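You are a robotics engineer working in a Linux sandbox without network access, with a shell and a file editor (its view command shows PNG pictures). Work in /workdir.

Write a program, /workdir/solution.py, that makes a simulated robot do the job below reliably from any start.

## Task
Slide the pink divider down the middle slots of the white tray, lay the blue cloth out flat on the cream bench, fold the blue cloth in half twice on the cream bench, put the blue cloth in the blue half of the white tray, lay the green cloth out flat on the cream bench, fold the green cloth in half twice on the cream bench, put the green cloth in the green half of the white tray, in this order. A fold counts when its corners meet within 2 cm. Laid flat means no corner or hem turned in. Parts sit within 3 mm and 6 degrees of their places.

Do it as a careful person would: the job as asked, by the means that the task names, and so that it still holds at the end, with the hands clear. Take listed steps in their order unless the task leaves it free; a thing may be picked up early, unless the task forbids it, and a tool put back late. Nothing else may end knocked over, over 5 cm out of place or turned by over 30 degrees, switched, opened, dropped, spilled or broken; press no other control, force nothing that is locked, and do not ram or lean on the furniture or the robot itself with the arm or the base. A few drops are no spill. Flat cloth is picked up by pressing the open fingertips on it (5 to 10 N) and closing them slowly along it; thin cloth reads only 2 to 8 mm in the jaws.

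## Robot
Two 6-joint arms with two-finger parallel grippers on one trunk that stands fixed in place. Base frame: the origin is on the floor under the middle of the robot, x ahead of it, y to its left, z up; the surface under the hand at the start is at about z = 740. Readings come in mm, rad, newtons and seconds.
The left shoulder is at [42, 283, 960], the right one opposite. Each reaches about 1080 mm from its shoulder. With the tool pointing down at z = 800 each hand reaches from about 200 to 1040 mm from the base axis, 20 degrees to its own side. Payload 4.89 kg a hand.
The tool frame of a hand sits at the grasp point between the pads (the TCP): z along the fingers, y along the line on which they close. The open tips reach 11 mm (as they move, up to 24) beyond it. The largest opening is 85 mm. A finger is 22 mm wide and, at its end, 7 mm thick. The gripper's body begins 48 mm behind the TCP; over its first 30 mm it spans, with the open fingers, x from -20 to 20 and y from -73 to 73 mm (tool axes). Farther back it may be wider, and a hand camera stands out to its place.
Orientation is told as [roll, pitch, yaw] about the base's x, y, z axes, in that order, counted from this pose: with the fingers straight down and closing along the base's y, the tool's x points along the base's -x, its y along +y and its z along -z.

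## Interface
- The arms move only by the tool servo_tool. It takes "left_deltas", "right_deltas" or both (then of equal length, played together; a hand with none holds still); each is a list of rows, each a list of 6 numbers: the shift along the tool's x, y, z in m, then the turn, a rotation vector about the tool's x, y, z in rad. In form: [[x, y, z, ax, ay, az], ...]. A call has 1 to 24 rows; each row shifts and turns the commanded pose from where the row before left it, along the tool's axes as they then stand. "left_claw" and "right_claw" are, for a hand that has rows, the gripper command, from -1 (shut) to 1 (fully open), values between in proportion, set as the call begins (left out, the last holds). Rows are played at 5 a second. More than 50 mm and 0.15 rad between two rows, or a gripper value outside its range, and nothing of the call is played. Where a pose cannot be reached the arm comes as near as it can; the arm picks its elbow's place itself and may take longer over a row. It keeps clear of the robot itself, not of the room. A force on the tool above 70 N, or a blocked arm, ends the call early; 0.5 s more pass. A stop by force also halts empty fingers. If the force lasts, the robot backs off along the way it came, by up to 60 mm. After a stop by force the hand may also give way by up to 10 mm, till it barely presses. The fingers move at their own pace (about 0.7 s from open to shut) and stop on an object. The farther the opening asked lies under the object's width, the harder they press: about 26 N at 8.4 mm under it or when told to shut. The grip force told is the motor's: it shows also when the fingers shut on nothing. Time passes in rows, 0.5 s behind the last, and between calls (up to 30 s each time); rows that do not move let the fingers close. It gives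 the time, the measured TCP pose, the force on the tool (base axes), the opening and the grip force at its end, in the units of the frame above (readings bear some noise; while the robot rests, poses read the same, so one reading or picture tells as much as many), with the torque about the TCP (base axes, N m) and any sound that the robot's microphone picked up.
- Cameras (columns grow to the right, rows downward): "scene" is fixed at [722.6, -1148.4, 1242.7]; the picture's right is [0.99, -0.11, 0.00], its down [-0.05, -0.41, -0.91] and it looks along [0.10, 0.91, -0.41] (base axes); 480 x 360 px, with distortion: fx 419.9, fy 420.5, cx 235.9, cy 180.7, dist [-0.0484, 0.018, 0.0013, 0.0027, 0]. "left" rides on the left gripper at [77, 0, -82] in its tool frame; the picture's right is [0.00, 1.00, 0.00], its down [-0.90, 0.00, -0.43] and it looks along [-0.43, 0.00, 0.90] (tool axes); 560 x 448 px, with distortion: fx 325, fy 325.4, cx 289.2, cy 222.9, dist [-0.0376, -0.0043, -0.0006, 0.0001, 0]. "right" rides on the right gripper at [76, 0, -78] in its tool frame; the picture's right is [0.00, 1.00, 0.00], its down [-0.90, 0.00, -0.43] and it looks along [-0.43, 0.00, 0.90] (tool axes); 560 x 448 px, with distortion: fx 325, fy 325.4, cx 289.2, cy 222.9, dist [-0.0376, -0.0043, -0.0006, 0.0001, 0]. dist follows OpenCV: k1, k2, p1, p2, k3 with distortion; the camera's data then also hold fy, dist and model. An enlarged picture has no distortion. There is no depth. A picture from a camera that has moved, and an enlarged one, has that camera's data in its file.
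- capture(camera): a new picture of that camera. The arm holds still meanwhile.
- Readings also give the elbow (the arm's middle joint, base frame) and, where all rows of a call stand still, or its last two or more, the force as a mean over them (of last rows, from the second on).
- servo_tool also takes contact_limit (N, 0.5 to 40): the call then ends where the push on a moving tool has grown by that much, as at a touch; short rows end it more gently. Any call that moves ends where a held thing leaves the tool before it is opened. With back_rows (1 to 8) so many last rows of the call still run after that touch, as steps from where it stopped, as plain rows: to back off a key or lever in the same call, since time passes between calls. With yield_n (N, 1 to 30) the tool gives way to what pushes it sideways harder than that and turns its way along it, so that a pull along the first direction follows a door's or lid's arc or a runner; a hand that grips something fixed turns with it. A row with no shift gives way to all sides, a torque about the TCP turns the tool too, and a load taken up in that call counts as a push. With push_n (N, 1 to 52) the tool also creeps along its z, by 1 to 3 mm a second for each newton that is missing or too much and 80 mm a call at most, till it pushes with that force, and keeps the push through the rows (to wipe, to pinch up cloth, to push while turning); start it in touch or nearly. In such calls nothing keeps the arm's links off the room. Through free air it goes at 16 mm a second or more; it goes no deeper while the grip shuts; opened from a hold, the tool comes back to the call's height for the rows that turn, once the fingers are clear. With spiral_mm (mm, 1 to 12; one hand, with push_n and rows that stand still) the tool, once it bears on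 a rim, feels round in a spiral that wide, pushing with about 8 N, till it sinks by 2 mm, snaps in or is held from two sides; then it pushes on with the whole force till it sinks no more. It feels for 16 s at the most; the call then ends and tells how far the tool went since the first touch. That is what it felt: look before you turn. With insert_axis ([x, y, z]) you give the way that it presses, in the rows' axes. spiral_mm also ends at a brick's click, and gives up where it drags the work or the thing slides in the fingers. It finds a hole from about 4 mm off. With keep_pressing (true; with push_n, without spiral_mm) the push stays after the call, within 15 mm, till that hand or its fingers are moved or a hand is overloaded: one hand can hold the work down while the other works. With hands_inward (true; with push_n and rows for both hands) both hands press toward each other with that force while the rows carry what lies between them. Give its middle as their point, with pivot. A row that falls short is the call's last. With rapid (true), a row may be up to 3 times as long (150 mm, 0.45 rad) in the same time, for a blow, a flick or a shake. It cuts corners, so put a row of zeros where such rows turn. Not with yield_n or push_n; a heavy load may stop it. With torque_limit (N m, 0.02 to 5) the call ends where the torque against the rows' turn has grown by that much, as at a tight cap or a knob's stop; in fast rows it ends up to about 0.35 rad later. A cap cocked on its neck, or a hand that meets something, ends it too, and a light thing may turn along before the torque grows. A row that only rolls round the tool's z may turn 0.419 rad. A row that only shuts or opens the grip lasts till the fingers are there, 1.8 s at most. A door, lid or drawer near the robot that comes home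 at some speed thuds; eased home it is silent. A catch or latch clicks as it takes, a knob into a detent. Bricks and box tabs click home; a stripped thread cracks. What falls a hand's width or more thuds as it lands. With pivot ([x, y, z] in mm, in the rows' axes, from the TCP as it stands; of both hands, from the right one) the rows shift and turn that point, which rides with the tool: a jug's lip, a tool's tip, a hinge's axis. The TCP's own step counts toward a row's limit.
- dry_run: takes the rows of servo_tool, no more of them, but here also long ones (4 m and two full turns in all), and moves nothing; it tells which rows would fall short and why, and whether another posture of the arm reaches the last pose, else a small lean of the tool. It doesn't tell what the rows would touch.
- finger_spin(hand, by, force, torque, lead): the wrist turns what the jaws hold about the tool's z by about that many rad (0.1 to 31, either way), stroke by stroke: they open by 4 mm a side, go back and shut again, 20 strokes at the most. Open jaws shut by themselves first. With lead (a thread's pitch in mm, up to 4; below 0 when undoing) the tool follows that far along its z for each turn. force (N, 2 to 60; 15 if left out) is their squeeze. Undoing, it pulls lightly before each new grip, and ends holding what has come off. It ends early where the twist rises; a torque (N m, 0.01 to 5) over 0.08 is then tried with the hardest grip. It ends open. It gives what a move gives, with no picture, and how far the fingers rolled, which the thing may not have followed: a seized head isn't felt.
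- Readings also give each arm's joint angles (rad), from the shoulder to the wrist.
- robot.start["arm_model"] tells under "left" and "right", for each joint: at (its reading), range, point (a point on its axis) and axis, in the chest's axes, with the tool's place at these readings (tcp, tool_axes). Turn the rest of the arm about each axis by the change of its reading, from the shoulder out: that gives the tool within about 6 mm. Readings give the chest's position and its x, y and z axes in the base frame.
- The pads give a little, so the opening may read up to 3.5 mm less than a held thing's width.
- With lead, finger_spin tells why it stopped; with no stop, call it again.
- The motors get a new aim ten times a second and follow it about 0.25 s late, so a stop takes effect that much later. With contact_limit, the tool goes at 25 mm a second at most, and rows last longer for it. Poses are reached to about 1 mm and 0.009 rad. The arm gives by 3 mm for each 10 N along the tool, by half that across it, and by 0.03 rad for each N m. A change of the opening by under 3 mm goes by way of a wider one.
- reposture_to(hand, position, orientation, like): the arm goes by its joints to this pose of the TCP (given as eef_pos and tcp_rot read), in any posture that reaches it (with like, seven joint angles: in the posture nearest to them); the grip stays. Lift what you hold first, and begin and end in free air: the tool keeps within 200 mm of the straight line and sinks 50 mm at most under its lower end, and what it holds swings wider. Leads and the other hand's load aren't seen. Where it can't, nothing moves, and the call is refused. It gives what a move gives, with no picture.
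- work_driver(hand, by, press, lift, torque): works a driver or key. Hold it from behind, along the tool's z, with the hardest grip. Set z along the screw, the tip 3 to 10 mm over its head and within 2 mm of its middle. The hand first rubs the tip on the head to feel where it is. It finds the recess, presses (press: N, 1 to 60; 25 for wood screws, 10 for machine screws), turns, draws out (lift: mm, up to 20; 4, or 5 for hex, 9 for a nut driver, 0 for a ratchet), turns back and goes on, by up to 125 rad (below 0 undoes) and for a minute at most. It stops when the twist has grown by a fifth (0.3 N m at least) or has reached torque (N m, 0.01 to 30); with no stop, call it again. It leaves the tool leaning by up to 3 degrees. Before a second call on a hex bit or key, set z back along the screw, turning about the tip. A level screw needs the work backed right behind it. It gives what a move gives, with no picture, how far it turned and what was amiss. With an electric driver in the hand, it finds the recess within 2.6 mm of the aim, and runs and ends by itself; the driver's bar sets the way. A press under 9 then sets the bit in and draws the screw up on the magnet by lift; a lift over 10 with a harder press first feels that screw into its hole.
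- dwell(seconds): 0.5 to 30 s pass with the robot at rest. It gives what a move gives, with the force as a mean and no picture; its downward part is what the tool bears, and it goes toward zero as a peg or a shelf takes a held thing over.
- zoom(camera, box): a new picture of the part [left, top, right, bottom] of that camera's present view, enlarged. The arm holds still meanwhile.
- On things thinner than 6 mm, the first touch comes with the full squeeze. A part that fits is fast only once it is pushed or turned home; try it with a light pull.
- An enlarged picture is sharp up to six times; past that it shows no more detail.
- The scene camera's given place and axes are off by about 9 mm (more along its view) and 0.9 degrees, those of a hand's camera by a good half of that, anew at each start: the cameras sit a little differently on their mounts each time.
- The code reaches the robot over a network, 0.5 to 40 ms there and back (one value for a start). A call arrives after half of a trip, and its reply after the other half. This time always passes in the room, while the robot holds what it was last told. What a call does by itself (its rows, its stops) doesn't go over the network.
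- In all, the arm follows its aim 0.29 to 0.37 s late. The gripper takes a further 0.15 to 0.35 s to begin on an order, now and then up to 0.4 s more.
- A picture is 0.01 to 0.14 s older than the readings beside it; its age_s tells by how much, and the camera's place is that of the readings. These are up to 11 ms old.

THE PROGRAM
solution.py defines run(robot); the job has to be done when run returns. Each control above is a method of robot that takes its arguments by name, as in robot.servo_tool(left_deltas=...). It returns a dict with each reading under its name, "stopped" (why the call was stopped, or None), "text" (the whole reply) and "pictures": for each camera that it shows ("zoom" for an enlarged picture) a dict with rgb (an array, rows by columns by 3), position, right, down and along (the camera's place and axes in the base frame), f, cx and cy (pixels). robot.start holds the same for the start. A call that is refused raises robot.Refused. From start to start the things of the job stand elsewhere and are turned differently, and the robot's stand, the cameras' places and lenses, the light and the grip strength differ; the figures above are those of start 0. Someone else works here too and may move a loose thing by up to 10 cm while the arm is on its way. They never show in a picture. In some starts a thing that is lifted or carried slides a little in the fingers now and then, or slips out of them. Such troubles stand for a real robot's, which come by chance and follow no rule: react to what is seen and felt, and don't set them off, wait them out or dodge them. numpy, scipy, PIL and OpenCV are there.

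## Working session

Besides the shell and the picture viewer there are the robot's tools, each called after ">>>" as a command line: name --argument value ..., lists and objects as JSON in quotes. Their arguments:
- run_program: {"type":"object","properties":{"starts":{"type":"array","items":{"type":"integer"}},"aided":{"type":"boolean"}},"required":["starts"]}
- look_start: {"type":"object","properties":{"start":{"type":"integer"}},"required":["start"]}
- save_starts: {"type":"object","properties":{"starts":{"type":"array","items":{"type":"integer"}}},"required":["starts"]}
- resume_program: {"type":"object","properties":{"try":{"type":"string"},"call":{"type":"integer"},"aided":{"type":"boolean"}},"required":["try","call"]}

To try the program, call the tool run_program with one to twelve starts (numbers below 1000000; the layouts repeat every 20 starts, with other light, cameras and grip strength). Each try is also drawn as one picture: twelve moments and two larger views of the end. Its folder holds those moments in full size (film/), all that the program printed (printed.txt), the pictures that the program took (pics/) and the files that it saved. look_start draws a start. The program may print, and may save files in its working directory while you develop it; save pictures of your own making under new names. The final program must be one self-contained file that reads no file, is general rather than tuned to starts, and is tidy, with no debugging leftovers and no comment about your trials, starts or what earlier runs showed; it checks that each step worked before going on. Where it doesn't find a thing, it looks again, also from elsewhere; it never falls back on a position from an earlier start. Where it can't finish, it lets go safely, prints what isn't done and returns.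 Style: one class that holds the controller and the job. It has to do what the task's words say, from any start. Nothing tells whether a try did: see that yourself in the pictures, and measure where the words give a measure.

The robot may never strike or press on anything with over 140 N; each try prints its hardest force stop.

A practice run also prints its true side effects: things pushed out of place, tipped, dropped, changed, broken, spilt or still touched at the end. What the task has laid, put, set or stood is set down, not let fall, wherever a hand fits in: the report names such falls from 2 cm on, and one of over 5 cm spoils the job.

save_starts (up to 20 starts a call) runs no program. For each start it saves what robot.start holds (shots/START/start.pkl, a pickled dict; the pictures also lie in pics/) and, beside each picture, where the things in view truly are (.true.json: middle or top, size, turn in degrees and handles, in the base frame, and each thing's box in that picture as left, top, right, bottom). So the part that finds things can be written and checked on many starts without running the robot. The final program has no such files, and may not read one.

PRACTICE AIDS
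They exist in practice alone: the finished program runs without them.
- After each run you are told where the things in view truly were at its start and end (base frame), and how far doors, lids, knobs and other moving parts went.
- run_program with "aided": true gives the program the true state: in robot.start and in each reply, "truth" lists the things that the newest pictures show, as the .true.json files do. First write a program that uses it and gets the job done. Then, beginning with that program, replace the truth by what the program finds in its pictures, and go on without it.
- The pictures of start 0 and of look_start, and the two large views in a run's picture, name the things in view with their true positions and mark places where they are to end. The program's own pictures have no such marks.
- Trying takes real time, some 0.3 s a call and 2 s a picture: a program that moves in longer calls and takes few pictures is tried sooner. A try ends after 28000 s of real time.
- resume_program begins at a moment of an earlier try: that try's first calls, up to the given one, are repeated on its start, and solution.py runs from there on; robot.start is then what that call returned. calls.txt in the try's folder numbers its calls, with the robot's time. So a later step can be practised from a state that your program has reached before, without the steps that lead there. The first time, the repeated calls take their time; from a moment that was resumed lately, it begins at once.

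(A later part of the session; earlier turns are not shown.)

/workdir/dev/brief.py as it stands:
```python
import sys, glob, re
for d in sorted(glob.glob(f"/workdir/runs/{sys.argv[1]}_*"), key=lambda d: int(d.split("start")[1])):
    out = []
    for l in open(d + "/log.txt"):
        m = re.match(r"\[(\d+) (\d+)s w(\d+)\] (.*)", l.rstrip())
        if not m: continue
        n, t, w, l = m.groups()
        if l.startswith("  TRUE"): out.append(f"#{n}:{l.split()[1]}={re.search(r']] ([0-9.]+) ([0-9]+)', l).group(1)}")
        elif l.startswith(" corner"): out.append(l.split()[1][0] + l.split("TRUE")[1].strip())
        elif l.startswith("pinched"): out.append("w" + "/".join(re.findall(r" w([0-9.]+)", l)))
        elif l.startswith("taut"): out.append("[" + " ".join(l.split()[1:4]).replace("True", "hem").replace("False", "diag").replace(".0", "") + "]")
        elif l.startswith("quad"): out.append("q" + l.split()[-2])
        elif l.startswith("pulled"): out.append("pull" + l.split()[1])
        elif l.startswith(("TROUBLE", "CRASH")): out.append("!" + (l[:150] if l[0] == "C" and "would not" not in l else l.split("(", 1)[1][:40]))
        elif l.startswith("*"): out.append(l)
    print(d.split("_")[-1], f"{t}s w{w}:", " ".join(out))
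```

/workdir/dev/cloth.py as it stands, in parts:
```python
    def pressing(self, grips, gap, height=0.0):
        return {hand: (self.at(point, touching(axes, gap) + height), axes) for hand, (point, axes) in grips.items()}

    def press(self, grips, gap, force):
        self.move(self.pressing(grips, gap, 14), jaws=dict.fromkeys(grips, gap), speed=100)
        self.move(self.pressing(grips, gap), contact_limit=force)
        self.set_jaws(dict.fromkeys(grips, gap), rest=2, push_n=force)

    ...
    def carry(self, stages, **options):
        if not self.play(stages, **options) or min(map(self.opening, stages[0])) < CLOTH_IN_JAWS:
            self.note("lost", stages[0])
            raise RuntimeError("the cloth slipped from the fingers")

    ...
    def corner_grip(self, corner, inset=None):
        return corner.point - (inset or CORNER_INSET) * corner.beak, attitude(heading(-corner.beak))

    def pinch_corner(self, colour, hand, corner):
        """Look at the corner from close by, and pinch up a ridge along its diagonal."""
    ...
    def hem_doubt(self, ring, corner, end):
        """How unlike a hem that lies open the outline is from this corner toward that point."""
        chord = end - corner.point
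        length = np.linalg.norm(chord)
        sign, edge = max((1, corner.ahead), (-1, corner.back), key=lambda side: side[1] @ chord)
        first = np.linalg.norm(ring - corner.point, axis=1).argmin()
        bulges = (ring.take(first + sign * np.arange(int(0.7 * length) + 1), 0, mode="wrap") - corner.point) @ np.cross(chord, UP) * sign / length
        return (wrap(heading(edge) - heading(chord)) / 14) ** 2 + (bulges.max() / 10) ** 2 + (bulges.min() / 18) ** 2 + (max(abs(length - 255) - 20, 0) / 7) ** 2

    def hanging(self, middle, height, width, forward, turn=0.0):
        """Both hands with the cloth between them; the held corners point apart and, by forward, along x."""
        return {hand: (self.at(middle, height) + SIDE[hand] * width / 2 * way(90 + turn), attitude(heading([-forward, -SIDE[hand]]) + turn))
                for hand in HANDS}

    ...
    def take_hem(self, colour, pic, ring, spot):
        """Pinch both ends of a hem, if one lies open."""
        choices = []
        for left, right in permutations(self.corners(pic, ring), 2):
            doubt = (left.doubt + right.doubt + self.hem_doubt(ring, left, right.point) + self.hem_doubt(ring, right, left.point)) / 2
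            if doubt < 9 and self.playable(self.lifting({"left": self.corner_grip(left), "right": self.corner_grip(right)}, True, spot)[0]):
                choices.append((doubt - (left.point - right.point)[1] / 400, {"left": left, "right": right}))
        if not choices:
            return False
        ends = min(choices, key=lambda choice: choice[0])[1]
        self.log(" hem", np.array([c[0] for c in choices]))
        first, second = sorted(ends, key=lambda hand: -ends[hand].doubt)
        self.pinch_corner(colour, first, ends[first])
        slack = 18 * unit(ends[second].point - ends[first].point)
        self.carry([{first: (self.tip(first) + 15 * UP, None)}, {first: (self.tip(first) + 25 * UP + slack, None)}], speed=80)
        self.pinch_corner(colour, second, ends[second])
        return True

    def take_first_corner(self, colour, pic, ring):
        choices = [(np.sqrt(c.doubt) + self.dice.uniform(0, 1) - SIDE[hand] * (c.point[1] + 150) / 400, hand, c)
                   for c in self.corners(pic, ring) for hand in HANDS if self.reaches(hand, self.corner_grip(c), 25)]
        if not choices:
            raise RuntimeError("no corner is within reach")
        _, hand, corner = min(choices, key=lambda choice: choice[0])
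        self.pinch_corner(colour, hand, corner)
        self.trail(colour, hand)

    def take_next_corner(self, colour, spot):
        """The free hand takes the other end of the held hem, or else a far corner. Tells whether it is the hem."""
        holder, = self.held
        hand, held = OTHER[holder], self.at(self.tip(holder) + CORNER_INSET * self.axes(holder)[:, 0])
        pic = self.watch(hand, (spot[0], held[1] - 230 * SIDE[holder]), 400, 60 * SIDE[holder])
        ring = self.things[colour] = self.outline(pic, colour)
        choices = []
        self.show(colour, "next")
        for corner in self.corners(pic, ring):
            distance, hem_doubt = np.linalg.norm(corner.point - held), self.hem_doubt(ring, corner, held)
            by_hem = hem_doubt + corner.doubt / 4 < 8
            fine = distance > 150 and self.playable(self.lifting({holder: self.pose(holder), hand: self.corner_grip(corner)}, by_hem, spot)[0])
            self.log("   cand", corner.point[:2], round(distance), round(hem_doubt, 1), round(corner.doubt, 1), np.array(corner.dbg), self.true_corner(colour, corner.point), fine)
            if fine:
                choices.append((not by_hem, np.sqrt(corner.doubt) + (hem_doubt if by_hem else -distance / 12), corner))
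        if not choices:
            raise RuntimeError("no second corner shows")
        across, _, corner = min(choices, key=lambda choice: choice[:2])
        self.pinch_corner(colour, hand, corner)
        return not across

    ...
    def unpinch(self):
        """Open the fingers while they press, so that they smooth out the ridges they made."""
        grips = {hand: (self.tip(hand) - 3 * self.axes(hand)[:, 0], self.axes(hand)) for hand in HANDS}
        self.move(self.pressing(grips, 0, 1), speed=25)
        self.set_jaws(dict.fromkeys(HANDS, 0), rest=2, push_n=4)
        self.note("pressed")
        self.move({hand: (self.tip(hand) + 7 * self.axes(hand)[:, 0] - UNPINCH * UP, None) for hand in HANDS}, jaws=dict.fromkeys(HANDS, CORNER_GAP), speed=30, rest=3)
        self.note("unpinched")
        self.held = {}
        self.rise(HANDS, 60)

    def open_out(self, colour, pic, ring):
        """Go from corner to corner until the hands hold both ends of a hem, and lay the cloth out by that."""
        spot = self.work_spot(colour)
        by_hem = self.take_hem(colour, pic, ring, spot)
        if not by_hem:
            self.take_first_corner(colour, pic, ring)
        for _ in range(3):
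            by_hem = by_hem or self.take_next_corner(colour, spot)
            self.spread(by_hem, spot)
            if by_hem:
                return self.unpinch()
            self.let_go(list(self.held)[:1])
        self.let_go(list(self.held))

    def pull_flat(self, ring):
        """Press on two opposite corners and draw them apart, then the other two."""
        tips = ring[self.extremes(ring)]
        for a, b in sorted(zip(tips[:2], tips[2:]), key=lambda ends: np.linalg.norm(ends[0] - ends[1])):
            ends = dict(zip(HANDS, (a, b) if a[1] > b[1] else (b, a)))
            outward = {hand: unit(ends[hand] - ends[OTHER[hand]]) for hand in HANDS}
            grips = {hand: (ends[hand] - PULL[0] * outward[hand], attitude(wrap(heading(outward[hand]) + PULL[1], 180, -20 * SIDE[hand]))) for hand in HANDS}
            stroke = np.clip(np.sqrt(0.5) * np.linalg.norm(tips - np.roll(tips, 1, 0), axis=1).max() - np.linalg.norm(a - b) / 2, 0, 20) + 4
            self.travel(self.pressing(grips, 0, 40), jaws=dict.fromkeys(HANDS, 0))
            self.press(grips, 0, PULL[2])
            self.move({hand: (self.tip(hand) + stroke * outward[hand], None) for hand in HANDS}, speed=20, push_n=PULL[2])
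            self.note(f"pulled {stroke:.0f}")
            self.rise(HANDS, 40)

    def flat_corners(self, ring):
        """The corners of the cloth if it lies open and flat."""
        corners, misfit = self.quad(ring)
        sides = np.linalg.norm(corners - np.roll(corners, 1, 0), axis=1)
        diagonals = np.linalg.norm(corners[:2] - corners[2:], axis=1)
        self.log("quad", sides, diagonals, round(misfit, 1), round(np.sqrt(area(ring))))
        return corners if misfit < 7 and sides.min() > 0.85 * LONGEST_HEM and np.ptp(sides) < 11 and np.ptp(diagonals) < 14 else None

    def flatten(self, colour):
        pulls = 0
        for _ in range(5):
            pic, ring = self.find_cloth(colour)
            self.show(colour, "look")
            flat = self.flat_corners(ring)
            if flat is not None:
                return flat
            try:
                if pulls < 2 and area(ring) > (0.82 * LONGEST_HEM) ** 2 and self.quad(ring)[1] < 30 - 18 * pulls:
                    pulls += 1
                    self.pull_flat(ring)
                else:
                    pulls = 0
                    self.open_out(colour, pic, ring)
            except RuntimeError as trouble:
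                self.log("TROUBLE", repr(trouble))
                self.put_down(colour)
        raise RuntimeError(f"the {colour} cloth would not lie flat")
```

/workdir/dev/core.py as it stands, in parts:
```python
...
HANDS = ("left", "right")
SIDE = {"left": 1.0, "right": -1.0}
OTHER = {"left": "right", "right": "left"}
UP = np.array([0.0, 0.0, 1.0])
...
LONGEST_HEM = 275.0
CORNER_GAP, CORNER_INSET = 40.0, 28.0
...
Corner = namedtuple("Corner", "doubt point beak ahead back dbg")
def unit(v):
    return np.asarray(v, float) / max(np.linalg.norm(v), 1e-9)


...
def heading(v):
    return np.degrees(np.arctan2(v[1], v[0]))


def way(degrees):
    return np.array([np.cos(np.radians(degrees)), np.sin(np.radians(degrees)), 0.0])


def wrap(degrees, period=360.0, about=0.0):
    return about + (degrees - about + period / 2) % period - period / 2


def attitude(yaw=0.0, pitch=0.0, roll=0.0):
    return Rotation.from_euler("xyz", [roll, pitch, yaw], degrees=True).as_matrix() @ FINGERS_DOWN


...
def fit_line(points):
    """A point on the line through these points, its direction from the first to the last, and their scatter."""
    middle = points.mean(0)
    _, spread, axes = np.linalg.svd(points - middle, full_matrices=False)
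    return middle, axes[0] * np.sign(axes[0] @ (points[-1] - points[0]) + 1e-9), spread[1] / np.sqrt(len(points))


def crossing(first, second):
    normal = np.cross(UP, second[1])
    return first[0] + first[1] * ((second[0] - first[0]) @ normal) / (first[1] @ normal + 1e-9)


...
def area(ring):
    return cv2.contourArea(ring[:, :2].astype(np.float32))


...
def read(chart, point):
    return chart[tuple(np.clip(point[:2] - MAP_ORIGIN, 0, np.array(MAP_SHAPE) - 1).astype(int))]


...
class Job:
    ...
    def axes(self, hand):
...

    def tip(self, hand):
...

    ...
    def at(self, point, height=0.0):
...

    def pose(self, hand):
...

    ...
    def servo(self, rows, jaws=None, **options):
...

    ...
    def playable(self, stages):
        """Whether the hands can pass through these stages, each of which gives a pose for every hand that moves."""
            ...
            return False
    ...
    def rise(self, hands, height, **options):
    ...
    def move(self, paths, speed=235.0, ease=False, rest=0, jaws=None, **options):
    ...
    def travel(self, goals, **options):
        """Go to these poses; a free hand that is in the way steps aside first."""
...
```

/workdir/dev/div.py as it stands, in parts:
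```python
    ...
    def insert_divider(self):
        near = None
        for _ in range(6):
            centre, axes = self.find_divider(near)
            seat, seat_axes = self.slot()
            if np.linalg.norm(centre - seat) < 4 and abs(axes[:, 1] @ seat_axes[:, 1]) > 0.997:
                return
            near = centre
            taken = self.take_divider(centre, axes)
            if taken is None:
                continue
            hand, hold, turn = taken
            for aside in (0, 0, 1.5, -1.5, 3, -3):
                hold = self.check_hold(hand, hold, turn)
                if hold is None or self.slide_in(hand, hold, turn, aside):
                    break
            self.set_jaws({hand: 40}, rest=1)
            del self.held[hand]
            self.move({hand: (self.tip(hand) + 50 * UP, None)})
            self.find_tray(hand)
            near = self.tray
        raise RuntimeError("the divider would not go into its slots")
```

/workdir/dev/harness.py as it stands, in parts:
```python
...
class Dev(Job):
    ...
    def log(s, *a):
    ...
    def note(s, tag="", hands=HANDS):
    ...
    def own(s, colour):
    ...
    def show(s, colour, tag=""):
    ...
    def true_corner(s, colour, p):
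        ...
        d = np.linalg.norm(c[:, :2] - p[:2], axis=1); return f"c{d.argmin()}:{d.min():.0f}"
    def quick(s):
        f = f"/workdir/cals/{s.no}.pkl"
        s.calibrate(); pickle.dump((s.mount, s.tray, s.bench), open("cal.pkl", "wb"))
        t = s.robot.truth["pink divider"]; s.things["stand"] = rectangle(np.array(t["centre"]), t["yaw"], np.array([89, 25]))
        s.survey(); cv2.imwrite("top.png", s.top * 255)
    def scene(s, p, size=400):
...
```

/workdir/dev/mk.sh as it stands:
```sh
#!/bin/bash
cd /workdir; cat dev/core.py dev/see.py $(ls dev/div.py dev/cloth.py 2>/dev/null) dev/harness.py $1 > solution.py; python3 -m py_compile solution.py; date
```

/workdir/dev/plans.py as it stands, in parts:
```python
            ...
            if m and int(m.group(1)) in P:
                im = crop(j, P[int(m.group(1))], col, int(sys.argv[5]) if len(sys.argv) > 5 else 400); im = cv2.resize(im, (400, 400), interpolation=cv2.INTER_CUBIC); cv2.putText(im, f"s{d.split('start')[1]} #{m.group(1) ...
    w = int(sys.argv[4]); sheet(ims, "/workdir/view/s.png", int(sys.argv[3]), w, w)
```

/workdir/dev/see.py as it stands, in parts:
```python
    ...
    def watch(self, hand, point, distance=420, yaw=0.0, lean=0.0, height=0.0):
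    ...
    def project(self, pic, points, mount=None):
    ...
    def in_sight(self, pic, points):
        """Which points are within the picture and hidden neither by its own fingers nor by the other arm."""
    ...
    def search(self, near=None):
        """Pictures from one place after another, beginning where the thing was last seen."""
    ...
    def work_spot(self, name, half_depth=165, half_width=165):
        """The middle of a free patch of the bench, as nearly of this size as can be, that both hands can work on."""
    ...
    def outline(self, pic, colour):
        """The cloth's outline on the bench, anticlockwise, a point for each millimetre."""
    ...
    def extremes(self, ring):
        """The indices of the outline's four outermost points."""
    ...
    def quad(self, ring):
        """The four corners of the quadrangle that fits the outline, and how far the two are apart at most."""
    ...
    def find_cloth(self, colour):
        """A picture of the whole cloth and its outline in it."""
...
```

```bash
cd /workdir; cat > dev/ed.py <<'E'
import re
def edit(name, *pairs):
    p = f"/workdir/dev/{name}.py"; s = open(p).read()
    for a, b in zip(pairs[::2], pairs[1::2]):
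        assert s.count(a) == 1, (s.count(a), a); s = s.replace(a, b)
    open(p, "w").write(s)
def method(name, meth, text):
    p = f"/workdir/dev/{name}.py"; s = open(p).read()
    m = re.search(r"^    def %s\(.*?(?=^    def |\Z)" % meth, s, re.S | re.M); assert m, meth
    open(p, "w").write(s[:m.start()] + (text.strip("\n") + "\n\n" if text else "") + s[m.end():])
E
cd dev; python3 - <<'E'
from ed import *
method("see","corners",'''
    def shade(self, pic, points):
        """The logarithm of the brightness with which the picture shows these points."""
        u, v = self.project(pic, np.array(points)).T
        return np.log(map_coordinates(cv2.GaussianBlur(pic["rgb"].sum(2, np.float32), (0, 0), 0.8), [v, u], order=1, mode="nearest") + 10)

    def corners(self, pic, ring):
        """The points of the outline, each with a doubt that is low if it is square, sharp, smooth and flush with the bench."""
        back, ahead = np.roll(ring, 12, 0) - ring, np.roll(ring, -12, 0) - ring
        angles = (heading(back.T) - heading(ahead.T)) % 360
        seen = self.in_sight(pic, ring)
        found = []
        for i in np.flatnonzero((angles == minimum_filter1d(angles, 31, mode="wrap")) & (angles < 165)):
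            sides = [fit_line(ring.take(i + sign * np.arange(5, 30), 0, mode="wrap")) for sign in (1, -1)]
            a, b = sides[0][1], sides[1][1]
            angle = (heading(b) - heading(a)) % 360
            if angle > 165 or not seen.take(range(i - 24, i + 25), mode="wrap").all():
                continue
            blunt = np.linalg.norm(crossing(*sides) - ring[i])
            point = crossing(*sides) if blunt < 4 else ring[i]
            near, far = (self.shade(pic, [point + run * edge + side * np.cross(edge, UP) for run in range(5, 36, 3) for side, edge in ((out, a), (-out, b))])
                         for out in (5, 22))
            ruffle = self.shade(pic, [point + u * a + v * b for u in range(6, 30, 3) for v in range(6, 42 - u, 3)]).std()
            flaws = np.array([(angle - 87) / (10 if angle > 87 else 14), np.clip(blunt - 2, 0, 6) / 2, max(side[2] for side in sides) / 0.8,
                              max(np.mean(far - near), 0) / 0.12, ruffle / 0.12])
            found.append(Corner(flaws @ flaws, point, way(heading(a) + angle / 2 + 180), a, b, flaws))
        return sorted(found, key=lambda corner: corner.doubt)
''')
method("cloth","lifting",'''
    def lifting(self, grips, spot):
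        """The stages that take two grips up to hang the cloth over the spot, and which way its corners then point."""
        line = grips["left"][0] - grips["right"][0]
        width, turn = np.linalg.norm(line[:2]) - 6, wrap(heading(line) - 90)
        forward = np.sign(sum(axes[:, 0] for _, axes in grips.values()) @ way(turn))
        halfway = (grips["left"][0] - line / 2 + spot) / 2
        return [self.pressing(grips, 0, 50), self.hanging(halfway, 200, width, forward, 0.6 * turn), self.hanging(spot, 315, width, forward)], forward
''')
method("cloth","take_next_corner",'''
    def take_shoulder(self, colour, spot):
        """The free hand takes the drawn-out cloth at a shoulder, where the next corner is or has been tucked in."""
        holder, = self.held
        hand, held = OTHER[holder], self.at(self.tip(holder) + CORNER_INSET * self.axes(holder)[:, 0])
        pic = self.watch(hand, held - 230 * self.axes(holder)[:, 0], 400, 60 * SIDE[holder])
        ring = self.things[colour] = self.outline(pic, colour)
        choices = []
        self.show(colour, "next")
        for corner in self.corners(pic, ring):
            distance, hem_doubt = np.linalg.norm(corner.point - held), self.hem_doubt(ring, corner, held)
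            fine = distance > 150 and self.playable(self.lifting({holder: self.pose(holder), hand: self.corner_grip(corner)}, spot)[0])
            self.log("   cand", corner.point[:2], round(distance), round(hem_doubt, 1), round(corner.doubt, 1), np.array(corner.dbg), self.true_corner(colour, corner.point), fine)
            if fine and hem_doubt < 16 and corner.beak @ self.axes(holder)[:, 0] > -0.85:
                choices.append((np.sqrt(corner.doubt) + hem_doubt / 2, corner))
        if not choices:
            raise RuntimeError("no second corner shows")
        self.pinch_corner(colour, hand, min(choices, key=lambda choice: choice[0])[1])
''')
method("cloth","spread",'''
    def spread(self, spot):
        """Lift the cloth by the two held corners, pull it taut between them, and draw it out on the bench."""
        def draw(*path, **options):
            self.carry([self.hanging(spot + forward * run * way(0), height, width, forward) for run, height in path], **options)

        stages, forward = self.lifting({hand: self.pose(hand) for hand in HANDS}, spot)
        self.carry(stages, ease=True)
        self.move(self.hanging(spot, 315, 350, forward), speed=12, contact_limit=2)
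        width = np.linalg.norm(self.tip("left") - self.tip("right")) - 6
        self.note(f"taut {width:.0f} True {forward}"); self.scene(self.at(spot, 180), 400); self.sides("hung")
        if SHAKE:
            self.servo({hand: [[*(self.axes(hand).T @ way(0) * step), 0, 0, 0] for step in (0.06, -0.12, 0.12, -0.12, 0.12, -0.12, 0.06, 0, 0, 0, 0, 0, 0)] for hand in HANDS}, rapid=True)
            self.note("shaken"); self.sides("shaken")
        if BRUSH:
            for sign in (1, -1):
                draw((-135 * sign, 300), (-30 * sign, 130), (135 * sign, 130), (135 * sign, 300), rest=2)
                self.sides(f"brush{sign}")
        draw((-135, 315), ease=True, rest=2)
        draw((-125, 270), (90, 30), (125, 8), speed=130)
''')
method("cloth","open_out",'''
    def open_out(self, colour, pic, ring):
        spot = self.work_spot(colour)
        if not self.take_hem(colour, pic, ring, spot):
            self.take_first_corner(colour, pic, ring)
            self.take_shoulder(colour, spot)
        self.spread(spot)
        self.unpinch()
''')
edit("cloth",'self.corner_grip(right)}, True, spot)','self.corner_grip(right)}, spot)',"if doubt < 9 and","if doubt < 11 and",
"(max(abs(length - 255) - 20, 0) / 7) ** 2","(max(abs(length - 255) - 25, 0) / 10) ** 2",
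"np.sqrt(c.doubt) + self.dice.uniform(0, 1)","np.sqrt(c.doubt) + self.dice.uniform(0, 0.7)",
"- UNPINCH * UP","- 2.5 * UP","self.pull_flat(ring)","self.pull_flat(colour, ring)",
"if pulls < 2 and area(ring) > (0.82 * LONGEST_HEM) ** 2 and self.quad(ring)[1] < 30 - 18 * pulls:","if pulls < 2 and area(ring) > (0.8 * LONGEST_HEM) ** 2 and self.quad(ring)[1] < 35 - 26 * pulls:",
"for _ in range(5):","for _ in range(6):",
'''        raise RuntimeError(f"the {colour} cloth would not''','''        self.flat_corners(self.find_cloth(colour)[1]); self.show(colour, "look")
        raise RuntimeError(f"the {colour} cloth would not''')
method("cloth","pull_flat",'''
    def pull_flat(self, colour, ring):
        """Press on two opposite corners and draw them apart, then the other two."""
        tips, room = ring[self.extremes(ring)], self.room(colour)
        astray = self.work_spot(colour) - tips.mean(0)
        half = np.sqrt(0.5) * np.linalg.norm(tips - np.roll(tips, 1, 0), axis=1).max()
        for a, b in sorted(zip(tips[:2], tips[2:]), key=lambda ends: -np.linalg.norm(ends[0] - ends[1])):
            ends = dict(zip(HANDS, (a, b) if a[1] > b[1] else (b, a)))
            outward = {hand: unit(ends[hand] - ends[OTHER[hand]]) for hand in HANDS}
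            grips = {hand: (ends[hand] - 20 * outward[hand], attitude(wrap(heading(outward[hand]), 180, -20 * SIDE[hand]))) for hand in HANDS}
            slack = np.clip(half - np.linalg.norm(a - b) / 2, 0, 20) + 3
            strokes = {hand: min(np.clip(slack + astray @ outward[hand], 0, 2 * slack), read(room, grips[hand][0]) - 12) for hand in HANDS}
            if min(strokes.values()) < 0:
                continue
            self.travel(self.pressing(grips, 0, 40), jaws=dict.fromkeys(HANDS, 0))
            self.press(grips, 0, 6)
            self.move({hand: (self.tip(hand) + strokes[hand] * outward[hand], None) for hand in HANDS}, speed=25, push_n=6)
            self.note(f"pulled {slack:.0f}")
            self.rise(HANDS, 40)
''')
edit("harness","    def quick(s):",'''    def sides(s, tag, colour=None):
        c = s.own(colour or s.col)
        if c is not None: s.log("*" + tag, np.round(np.linalg.norm(c[:2] - c[2:], axis=1)).astype(int))
    col = "blue"
    def quick(s):''')
E
cd ..; cat > dev/f4.py <<'E'
def main(s):
    global PINCH_FORCE, CORNER_GAP, CORNER_INSET, SHAKE, BRUSH
    s.quick(); k = s.no
    s.dice = np.random.default_rng(k)
    PINCH_FORCE = 10; CORNER_GAP, CORNER_INSET = 44, 31; SHAKE, BRUSH = ((0, 1), (1, 1), (1, 0), (1, 1))[k % 4]
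    s.flatten("blue")
E
dev/mk.sh dev/f4.py
```

```text
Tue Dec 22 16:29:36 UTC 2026
```

>>> run_program --starts '[0,1,2,4,6,7,8,9]' --aided true

```text
start 0: the program ran to its end; ended at 339 s after 173 calls; force stops 0; side effects: none; picture: runs/025_start0/film.png
truly, at the start (base frame, mm): pink divider middle [882.0, -98.0, 769.0], turned -117.0 degrees; blue cloth middle [591.0, 192.0, 758.0], its own corners [[541.0, 289.0, 742.0], [538.0, 195.0, 741.0], [585.0, 93.0, 741.0], [669.0, 233.0, 742.0]], 31% lying open; cream bench top [768.0, -76.0, 740.0], turned -90.0 degrees; blue half of the white tray top [582.0, -386.0, 743.0], turned -90.0 degrees; green cloth middle [808.0, 244.0, 755.0], its own corners [[793.0, 214.0, 745.0], [809.0, 119.0, 741.0], [855.0, 172.0, 741.0], [855.0, 356.0, 741.0]], 37% lying open; green half of the white tray top [774.0, -386.0, 743.0], turned -90.0 degrees; white cloth tray middle [678.0, -386.0, 758.0], turned -90.0 degrees
truly, at the end (base frame, mm): pink divider middle [882.0, -98.0, 769.0], turned -117.0 degrees; blue cloth middle [624.0, -24.0, 742.0], its own corners [[494.0, 107.0, 746.0], [522.0, -148.0, 741.0], [750.0, -151.0, 741.0], [766.0, 113.0, 741.0]], 92% lying open; cream bench top [768.0, -76.0, 740.0], turned -90.0 degrees; blue half of the white tray top [582.0, -386.0, 743.0], turned -90.0 degrees; green cloth middle [808.0, 244.0, 755.0], its own corners [[793.0, 214.0, 745.0], [809.0, 119.0, 741.0], [855.0, 172.0, 741.0], [855.0, 356.0, 741.0]], 37% lying open; green half of the white tray top [774.0, -386.0, 743.0], turned -90.0 degrees; orange club t-shirt middle [671.0, 648.0, 785.0], its own corners (two of the hem, then the upper outer ends) [[630.0, 577.0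, 742.0], [657.0, 615.0, 741.0], [790.0, 589.0, 745.0], [702.0, 582.0, 744.0]], the middle of its top edge [697.0, 645.0, 841.0], 14% lying open; wooden stand middle [882.0, -98.0, 749.0], turned -117.0 degrees

start 1: the program ran to its end; ended at 137 s after 74 calls; force stops 0; side effects: none; picture: runs/025_start1/film.png
truly, at the start (base frame, mm): pink divider middle [885.0, -176.0, 769.0], turned -54.0 degrees; blue cloth middle [591.0, 192.0, 758.0], its own corners [[541.0, 289.0, 742.0], [538.0, 195.0, 741.0], [585.0, 93.0, 741.0], [669.0, 233.0, 742.0]], 31% lying open; cream bench top [768.0, -76.0, 740.0], turned -90.0 degrees; blue half of the white tray top [582.0, -386.0, 743.0], turned -90.0 degrees; green cloth middle [808.0, 244.0, 755.0], its own corners [[793.0, 214.0, 745.0], [809.0, 119.0, 741.0], [855.0, 172.0, 741.0], [855.0, 356.0, 741.0]], 37% lying open; green half of the white tray top [774.0, -386.0, 743.0], turned -90.0 degrees; white cloth tray middle [678.0, -386.0, 758.0], turned -90.0 degrees; wooden stand middle [885.0, -176.0, 749.0], turned -54.0 degrees
truly, at the end (base frame, mm): pink divider middle [885.0, -176.0, 769.0], turned -55.0 degrees; blue cloth middle [661.0, -48.0, 741.0], its own corners [[491.0, 44.0, 741.0], [567.0, -221.0, 741.0], [827.0, -141.0, 741.0], [755.0, 121.0, 741.0]], 99% lying open; cream bench top [768.0, -76.0, 740.0], turned -90.0 degrees; blue half of the white tray top [582.0, -386.0, 743.0], turned -90.0 degrees; green cloth middle [808.0, 244.0, 755.0], its own corners [[793.0, 214.0, 745.0], [809.0, 119.0, 741.0], [855.0, 172.0, 741.0], [855.0, 356.0, 741.0]], 37% lying open; green half of the white tray top [774.0, -386.0, 743.0], turned -90.0 degrees; orange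 club t-shirt middle [671.0, 648.0, 785.0], its own corners (two of the hem, then the upper outer ends) [[630.0, 577.0, 742.0], [657.0, 615.0, 741.0], [790.0, 589.0, 745.0], [702.0, 582.0, 744.0]], the middle of its top edge [697.0, 645.0, 841.0], 14% lying open; wooden stand middle [885.0, -176.0, 749.0], turned -54.0 degrees

start 2: the program ran to its end; ended at 383 s after 194 calls; force stops 0; side effects: none; picture: runs/025_start2/film.png
truly, at the start (base frame, mm): pink divider middle [886.0, -69.0, 769.0], turned -53.0 degrees; blue cloth middle [591.0, 192.0, 758.0], its own corners [[541.0, 289.0, 742.0], [538.0, 195.0, 741.0], [585.0, 93.0, 741.0], [669.0, 233.0, 742.0]], 31% lying open; cream bench top [768.0, -76.0, 740.0], turned -90.0 degrees; blue half of the white tray top [582.0, -386.0, 743.0], turned -90.0 degrees; green cloth middle [808.0, 244.0, 755.0], its own corners [[793.0, 214.0, 745.0], [809.0, 119.0, 741.0], [855.0, 172.0, 741.0], [855.0, 356.0, 741.0]], 37% lying open; green half of the white tray top [774.0, -386.0, 743.0], turned -90.0 degrees; white cloth tray middle [678.0, -386.0, 758.0], turned -90.0 degrees
truly, at the end (base frame, mm): pink divider middle [886.0, -69.0, 769.0], turned -53.0 degrees; blue cloth middle [594.0, -43.0, 743.0], its own corners [[715.0, -184.0, 741.0], [705.0, 72.0, 741.0], [470.0, 93.0, 747.0], [477.0, -170.0, 741.0]], 92% lying open; cream bench top [768.0, -76.0, 740.0], turned -90.0 degrees; blue half of the white tray top [582.0, -386.0, 743.0], turned -90.0 degrees; green cloth middle [808.0, 244.0, 755.0], its own corners [[793.0, 214.0, 745.0], [809.0, 119.0, 741.0], [855.0, 172.0, 741.0], [855.0, 356.0, 741.0]], 37% lying open; green half of the white tray top [774.0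, -386.0, 743.0], turned -90.0 degrees; orange club t-shirt middle [671.0, 648.0, 785.0], its own corners (two of the hem, then the upper outer ends) [[630.0, 577.0, 742.0], [657.0, 615.0, 741.0], [790.0, 589.0, 745.0], [702.0, 582.0, 744.0]], the middle of its top edge [697.0, 645.0, 841.0], 14% lying open; wooden stand middle [886.0, -69.0, 749.0], turned -53.0 degrees

start 4: the program ran to its end; ended at 278 s after 155 calls; force stops 0; side effects: none; picture: runs/025_start4/film.png
truly, at the start (base frame, mm): pink divider middle [907.0, -119.0, 769.0], turned -115.0 degrees; blue cloth middle [591.0, 192.0, 758.0], its own corners [[541.0, 290.0, 742.0], [538.0, 196.0, 741.0], [584.0, 94.0, 741.0], [669.0, 233.0, 742.0]], 31% lying open; cream bench top [768.0, -76.0, 740.0], turned -90.0 degrees; blue half of the white tray top [582.0, -386.0, 743.0], turned -90.0 degrees; green cloth middle [808.0, 245.0, 755.0], its own corners [[793.0, 214.0, 745.0], [809.0, 119.0, 741.0], [855.0, 172.0, 741.0], [855.0, 357.0, 741.0]], 37% lying open; green half of the white tray top [774.0, -386.0, 743.0], turned -90.0 degrees; white cloth tray middle [678.0, -386.0, 758.0], turned -90.0 degrees
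truly, at the end (base frame, mm): pink divider middle [907.0, -119.0, 769.0], turned -115.0 degrees; blue cloth middle [589.0, -11.0, 744.0], its own corners [[463.0, -143.0, 748.0], [719.0, -134.0, 741.0], [688.0, 116.0, 741.0], [478.0, 98.0, 751.0]], 80% lying open; cream bench top [768.0, -76.0, 740.0], turned -90.0 degrees; blue half of the white tray top [582.0, -386.0, 743.0], turned -90.0 degrees; green cloth middle [808.0, 245.0, 755.0], its own corners [[793.0, 214.0, 745.0], [809.0, 119.0, 741.0], [855.0, 172.0, 741.0], [855.0, 357.0, 741.0]], 37% lying open; green half of the white tray top [774.0, -386.0, 743.0], turned -90.0 degrees; orange club t-shirt middle [671.0, 648.0, 785.0], its own corners (two of the hem, then the upper outer ends) [[630.0, 577.0, 742.0], [656.0, 616.0, 741.0], [789.0, 590.0, 745.0], [702.0, 583.0, 744.0]], the middle of its top edge [697.0, 646.0, 841.0], 14% lying open; wooden stand middle [907.0, -119.0, 749.0], turned -115.0 degrees

start 6: the program ran to its end; ended at 289 s after 155 calls; force stops 0; side effects: none; picture: runs/025_start6/film.png
truly, at the start (base frame, mm): pink divider middle [834.0, 20.0, 769.0], turned -71.0 degrees; blue cloth middle [591.0, 192.0, 758.0], its own corners [[541.0, 290.0, 742.0], [538.0, 196.0, 741.0], [584.0, 94.0, 741.0], [669.0, 233.0, 742.0]], 31% lying open; cream bench top [768.0, -76.0, 740.0], turned -90.0 degrees; blue half of the white tray top [582.0, -386.0, 743.0], turned -90.0 degrees; green cloth middle [808.0, 245.0, 755.0], its own corners [[793.0, 214.0, 745.0], [809.0, 119.0, 741.0], [855.0, 172.0, 741.0], [855.0, 357.0, 741.0]], 37% lying open; green half of the white tray top [774.0, -386.0, 743.0], turned -90.0 degrees; white cloth tray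 middle [678.0, -386.0, 758.0], turned -90.0 degrees; wooden stand middle [834.0, 20.0, 749.0], turned -71.0 degrees
truly, at the end (base frame, mm): pink divider middle [834.0, 20.0, 769.0], turned -71.0 degrees; blue cloth middle [607.0, -24.0, 742.0], its own corners [[463.0, -143.0, 741.0], [718.0, -119.0, 741.0], [745.0, 92.0, 741.0], [481.0, 126.0, 744.0]], 92% lying open; cream bench top [768.0, -76.0, 740.0], turned -90.0 degrees; blue half of the white tray top [582.0, -386.0, 743.0], turned -90.0 degrees; green cloth middle [808.0, 245.0, 755.0], its own corners [[793.0, 214.0, 745.0], [809.0, 119.0, 741.0], [855.0, 172.0, 741.0], [855.0, 357.0, 741.0]], 37% lying open; green half of the white tray top [774.0, -386.0, 743.0], turned -90.0 degrees; orange club t-shirt middle [671.0, 648.0, 785.0], its own corners (two of the hem, then the upper outer ends) [[630.0, 577.0, 742.0], [656.0, 616.0, 741.0], [789.0, 590.0, 745.0], [702.0, 583.0, 744.0]], the middle of its top edge [697.0, 646.0, 841.0], 14% lying open; wooden stand middle [834.0, 20.0, 749.0], turned -71.0 degrees

start 7: the program ran to its end; ended at 496 s after 242 calls; force stops 0; side effects: none; picture: runs/025_start7/film.png
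truly, at the start (base frame, mm): pink divider middle [902.0, -150.0, 769.0], turned -94.0 degrees; blue cloth middle [591.0, 192.0, 758.0], its own corners [[541.0, 289.0, 742.0], [538.0, 195.0, 741.0], [585.0, 93.0, 741.0], [669.0, 233.0, 742.0]], 31% lying open; cream bench top [768.0, -76.0, 740.0], turned -90.0 degrees; blue half of the white tray top [582.0, -386.0, 743.0], turned -90.0 degrees; green cloth middle [808.0, 244.0, 755.0], its own corners [[793.0, 214.0, 745.0], [809.0, 119.0, 741.0], [855.0, 172.0, 741.0], [855.0, 356.0, 741.0]], 37% lying open; green half of the white tray top [774.0, -386.0, 743.0], turned -90.0 degrees; white cloth tray middle [678.0, -386.0, 758.0], turned -90.0 degrees; wooden stand middle [902.0, -150.0, 749.0], turned -94.0 degrees
truly, at the end (base frame, mm): pink divider middle [902.0, -150.0, 769.0], turned -94.0 degrees; blue cloth middle [721.0, -27.0, 748.0], its own corners [[718.0, -185.0, 755.0], [642.0, -97.0, 759.0], [713.0, 93.0, 763.0], [659.0, 64.0, 754.0]], 39% lying open; cream bench top [768.0, -76.0, 740.0], turned -90.0 degrees; blue half of the white tray top [582.0, -386.0, 743.0], turned -90.0 degrees; green cloth middle [808.0, 244.0, 755.0], its own corners [[793.0, 214.0, 745.0], [809.0, 119.0, 741.0], [855.0, 172.0, 741.0], [855.0, 356.0, 741.0]], 37% lying open; green half of the white tray top [774.0, -386.0, 743.0], turned -90.0 degrees; orange club t-shirt middle [671.0, 648.0, 785.0], its own corners (two of the hem, then the upper outer ends) [[630.0, 577.0, 742.0], [657.0, 615.0, 741.0], [790.0, 589.0, 745.0], [702.0, 582.0, 744.0]], the middle of its top edge [697.0, 645.0, 841.0], 14% lying open; wooden stand middle [902.0, -150.0, 749.0], turned -94.0 degrees

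start 8: the program ran to its end; ended at 290 s after 156 calls; force stops 0; side effects: none; picture: runs/025_start8/film.png
truly, at the start (base frame, mm): pink divider middle [887.0, -18.0, 769.0], turned -70.0 degrees; blue cloth middle [591.0, 192.0, 758.0], its own corners [[541.0, 290.0, 742.0], [538.0, 196.0, 741.0], [584.0, 94.0, 741.0], [669.0, 233.0, 742.0]], 31% lying open; cream bench top [768.0, -76.0, 740.0], turned -90.0 degrees; blue half of the white tray top [582.0, -386.0, 743.0], turned -90.0 degrees; green cloth middle [808.0, 245.0, 755.0], its own corners [[793.0, 214.0, 745.0], [809.0, 119.0, 741.0], [855.0, 172.0, 741.0], [855.0, 357.0, 741.0]], 37% lying open; green half of the white tray top [774.0, -386.0, 743.0], turned -90.0 degrees; white cloth tray middle [678.0, -386.0, 758.0], turned -90.0 degrees; wooden stand middle [887.0, -18.0, 749.0], turned -70.0 degrees
truly, at the end (base frame, mm): pink divider middle [887.0, -18.0, 769.0], turned -70.0 degrees; blue cloth middle [597.0, -40.0, 747.0], its own corners [[481.0, 94.0, 741.0], [468.0, -152.0, 741.0], [676.0, -178.0, 741.0], [730.0, 76.0, 741.0]], 76% lying open; cream bench top [768.0, -76.0, 740.0], turned -90.0 degrees; blue half of the white tray top [582.0, -386.0, 743.0], turned -90.0 degrees; green cloth middle [808.0, 245.0, 755.0], its own corners [[793.0, 214.0, 745.0], [809.0, 119.0, 741.0], [855.0, 172.0, 741.0], [855.0, 357.0, 741.0]], 37% lying open; green half of the white tray top [774.0, -386.0, 743.0], turned -90.0 degrees; orange club t-shirt middle [671.0, 648.0, 785.0], its own corners (two of the hem, then the upper outer ends) [[630.0, 577.0, 742.0], [656.0, 616.0, 741.0], [789.0, 590.0, 745.0], [702.0, 583.0, 744.0]], the middle of its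 top edge [697.0, 646.0, 841.0], 14% lying open; wooden stand middle [887.0, -18.0, 749.0], turned -70.0 degrees

start 9: the program ran to its end; ended at 412 s after 218 calls; force stops 0; side effects: none; picture: runs/025_start9/film.png
truly, at the start (base frame, mm): pink divider middle [888.0, -93.0, 769.0], turned -53.0 degrees; blue cloth middle [591.0, 192.0, 758.0], its own corners [[541.0, 289.0, 742.0], [538.0, 195.0, 741.0], [585.0, 93.0, 741.0], [669.0, 233.0, 742.0]], 31% lying open; cream bench top [768.0, -76.0, 740.0], turned -90.0 degrees; blue half of the white tray top [582.0, -386.0, 743.0], turned -90.0 degrees; green cloth middle [808.0, 244.0, 755.0], its own corners [[793.0, 214.0, 745.0], [809.0, 119.0, 741.0], [855.0, 172.0, 741.0], [855.0, 356.0, 741.0]], 37% lying open; green half of the white tray top [774.0, -386.0, 743.0], turned -90.0 degrees; white cloth tray middle [678.0, -386.0, 758.0], turned -90.0 degrees
truly, at the end (base frame, mm): pink divider middle [888.0, -93.0, 769.0], turned -53.0 degrees; blue cloth middle [609.0, -32.0, 742.0], its own corners [[725.0, 115.0, 751.0], [458.0, 89.0, 749.0], [492.0, -178.0, 747.0], [754.0, -147.0, 751.0]], 99% lying open; cream bench top [768.0, -76.0, 740.0], turned -90.0 degrees; blue half of the white tray top [582.0, -386.0, 743.0], turned -90.0 degrees; green cloth middle [808.0, 244.0, 755.0], its own corners [[793.0, 214.0, 745.0], [809.0, 119.0, 741.0], [855.0, 172.0, 741.0], [855.0, 356.0, 741.0]], 37% lying open; green half of the white tray top [774.0, -386.0, 743.0], turned -90.0 degrees; orange club t-shirt middle [671.0, 648.0, 785.0], its own corners (two of the hem, then the upper outer ends) [[630.0, 577.0, 742.0], [657.0, 615.0, 741.0], [790.0, 589.0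, 745.0], [702.0, 582.0, 744.0]], the middle of its top edge [697.0, 645.0, 841.0], 14% lying open; wooden stand middle [888.0, -93.0, 749.0], turned -53.0 degrees
```

```bash
cd /workdir; python3 dev/brief.py 025; sed -i 's/0.9, (0, 0, 0), 2)/0.9, (0, 255, 255), 2)/' dev/plans.py; python3 dev/plans.py '025_*' 'look|next' 11 178
```

```text
start0 339s w996: #22:look=0.31 q34.2 lc3:2 w1.6 #35:next=0.44 rc1:75 w5.8 !'the cloth slipped from the fingers') #56:look=0.38 q30.1 rc1:71 w3.0 lc3:1 w1.9 [232 hem -1] *hung [100 232] *brush1 [103 233] *brush-1 [ 98 233] #86:look=0.61 q27.3 lc3:0 w6.2 rc2:2 w5.2 [210 hem 1] *hung [337 270] *brush1 [343 266] *brush-1 [348 267] #117:look=0.79 q19.4 pull13 pull23 #131:look=0.86 q17.5 rc2:3 w2.5 lc3:1 w4.8 [197 hem 1] *hung [336 287] *brush1 [340 278] *brush-1 [343 299] #159:look=0.87 q22.5 pull12 pull23 q12.9 #173:look=0.92 !'the blue cloth would not lie flat')
start1 137s w352: #22:look=0.31 q34.7 lc3:1 w1.7 #35:next=0.47 rc0:49 w1.9 [212 hem 1] *hung [286 249] *shaken [286 271] *brush1 [289 240] *brush-1 [279 221] #58:look=0.92 q5.0 pull10 pull11 #74:look=0.99 q3.2
start2 383s w1148: #22:look=0.31 q31.8 lc3:2 w1.7 #35:next=0.38 rc0:46 w5.3 [217 hem 1] *hung [182 208] *shaken [181 212] #56:look=0.62 q12.2 rc1:47 w4.7 lc0:3 w2.4 [135 hem -1] *hung [293 259] *shaken [291 254] #85:look=0.63 q17.9 lc0:3 w2.3 #98:next=0.43 !'no second corner shows') #102:look=0.45 qinf lc2:2 w2.2 #116:next=0.37 rc1:45 w5.0 !'the cloth slipped from the fingers') #131:look=0.36 qinf lc1:46 w2.2 #144:next=0.38 rc0:91 w1.9 [209 hem 1] *hung [223 248] *shaken [229 253] #165:look=0.56 q23.8 rc3:1 w1.3 lc2:0 w1.7 [210 hem -1] *hung [347 297] *shaken [352 305] q19.2 #194:look=0.92 !'the blue cloth would not lie flat')
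start4 278s w753: #22:look=0.31 q36.1 lc3:2 w1.6 #35:next=0.38 rc0:41 w1.9 [214 hem 1] *hung [188 215] *brush1 [190 215] *brush-1 [185 221] #57:look=0.62 q12.3 lc3:1 w1.9 rc0:2 w2.1 [195 hem -1] *hung [327 286] *brush1 [325 268] *brush-1 [324 283] #88:look=0.82 q21.0 pull12 pull19 #102:look=0.84 q21.2 lc0:4 w2.0 !'the hands would meet') #113:look=0.79 q21.6 pull15 pull17 #127:look=0.86 q20.7 lc3:0 w1.9 rc0:3 w2.0 [191 hem -1] *hung [310 308] *brush1 [311 310] *brush-1 [301 308] q11.5 #155:look=0.8 !'the blue cloth would not lie flat')
start6 289s w818: #22:look=0.31 q35.6 lc3:3 w5.6 #35:next=0.38 rc1:80 w6.5 [247 hem -1] *hung [ 95 254] *shaken [ 87 259] #56:look=0.58 q15.3 rc1:17 w3.9 lc2:1 w2.2 [171 hem 1] *hung [308 286] *shaken [305 284] #85:look=0.58 q25.1 lc2:1 w2.2 rc1:13 w3.4 [169 hem 1] *hung [312 269] *shaken [308 269] #113:look=0.7 q22.4 pull17 pull23 #127:look=0.87 q24.3 rc1:16 w1.6 !'the corner could not be picked up') #141:look=0.81 q26.5 pull12 pull23 q18.9 #155:look=0.92 !'the blue cloth would not lie flat')
start7 496s w1922: #22:look=0.31 q32.1 lc3:2 w1.0 #35:next=0.4 rc1:67 w2.0 !'the cloth slipped from the fingers') #56:look=0.41 q34.8 lc2:66 w4.5 #70:next=0.51 rc1:63 w6.8 [157 hem 1] *hung [198 199] *shaken [202 199] *brush1 [198 197] *brush-1 [195 199] #93:look=0.52 q20.4 lc3:2 w1.5 #106:next=0.43 rc0:88 w2.6 [155 hem -1] *hung [130  92] *shaken [138  71] !'the cloth slipped from the fingers') #131:look=0.34 q38.3 lc2:16 w2.0 #145:next=0.28 rc1:27 w4.0 [172 hem 1] *hung [240 143] *shaken [251 172] *brush1 [244 166] *brush-1 [244 167] #168:look=0.51 q29.6 lc2:71 w3.1 #183:next=0.22 rc1:36 w2.0 [188 hem -1] *hung [237  73] *shaken [240  91] *brush1 [231  87] *brush-1 [231  88] #206:look=0.37 q36.5 lc2:57 w2.9 #219:next=0.31 rc0:66 w2.3 [199 hem 1] *hung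 [262 154] *shaken [265 170] *brush1 [253 170] *brush-1 [259 171] q43.4 #242:look=0.39 !'the blue cloth would not lie flat')
start8 290s w789: #22:look=0.31 q29.9 lc3:1 w1.6 #35:next=0.43 !'no second corner shows') #39:look=0.43 qinf lc3:2 w2.3 #52:next=0.46 rc2:32 w8.0 [211 hem 1] *hung [273 249] *brush1 [278 247] *brush-1 [275 244] #74:look=0.74 q28.5 pull23 pull23 #88:look=0.78 q14.2 rc1:2 w0.0 rc1:2 w3.7 !'the corner could not be picked up') #112:look=0.78 q8.9 pull17 pull23 #126:look=0.81 q11.9 rc1:2 w4.1 lc0:0 w2.1 [197 hem -1] *hung [317 293] *brush1 [330 288] *brush-1 [324 288] q16.5 #156:look=0.76 !'the blue cloth would not lie flat')
start9 412s w1353: #22:look=0.31 q30.6 lc3:1 w1.7 #35:next=0.34 rc0:41 w3.1 [220 hem 1] *hung [ 74 264] *shaken [ 73 258] *brush1 [ 75 255] *brush-1 [ 74 255] #58:look=0.36 qinf lc1:1 w1.1 !'the cloth slipped from the fingers') #78:look=0.31 q54.9 rc3:59 w0.0 rc3:58 w0.0 rc3:51 w8.9 #111:next=0.4 lc0:108 w5.1 [191 hem 1] *hung [201 252] *shaken [208 250] *brush1 [207 256] *brush-1 [209 258] #134:look=0.5 q28.2 rc3:41 w3.2 lc0:99 w2.7 [188 hem 1] *hung [229 193] *shaken [228 197] *brush1 [230 187] *brush-1 [228 185] #163:look=0.48 q23.8 rc2:2 w1.8 lc1:0 w0.0 lc1:1 w12.4 [207 hem -1] *hung [340 318] *shaken [342 322] *brush1 [339 316] *brush-1 [342 321] #204:look=0.85 q18.1 pull11 pull13 q9.1 #218:look=0.99 !'the blue cloth would not lie flat')
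```

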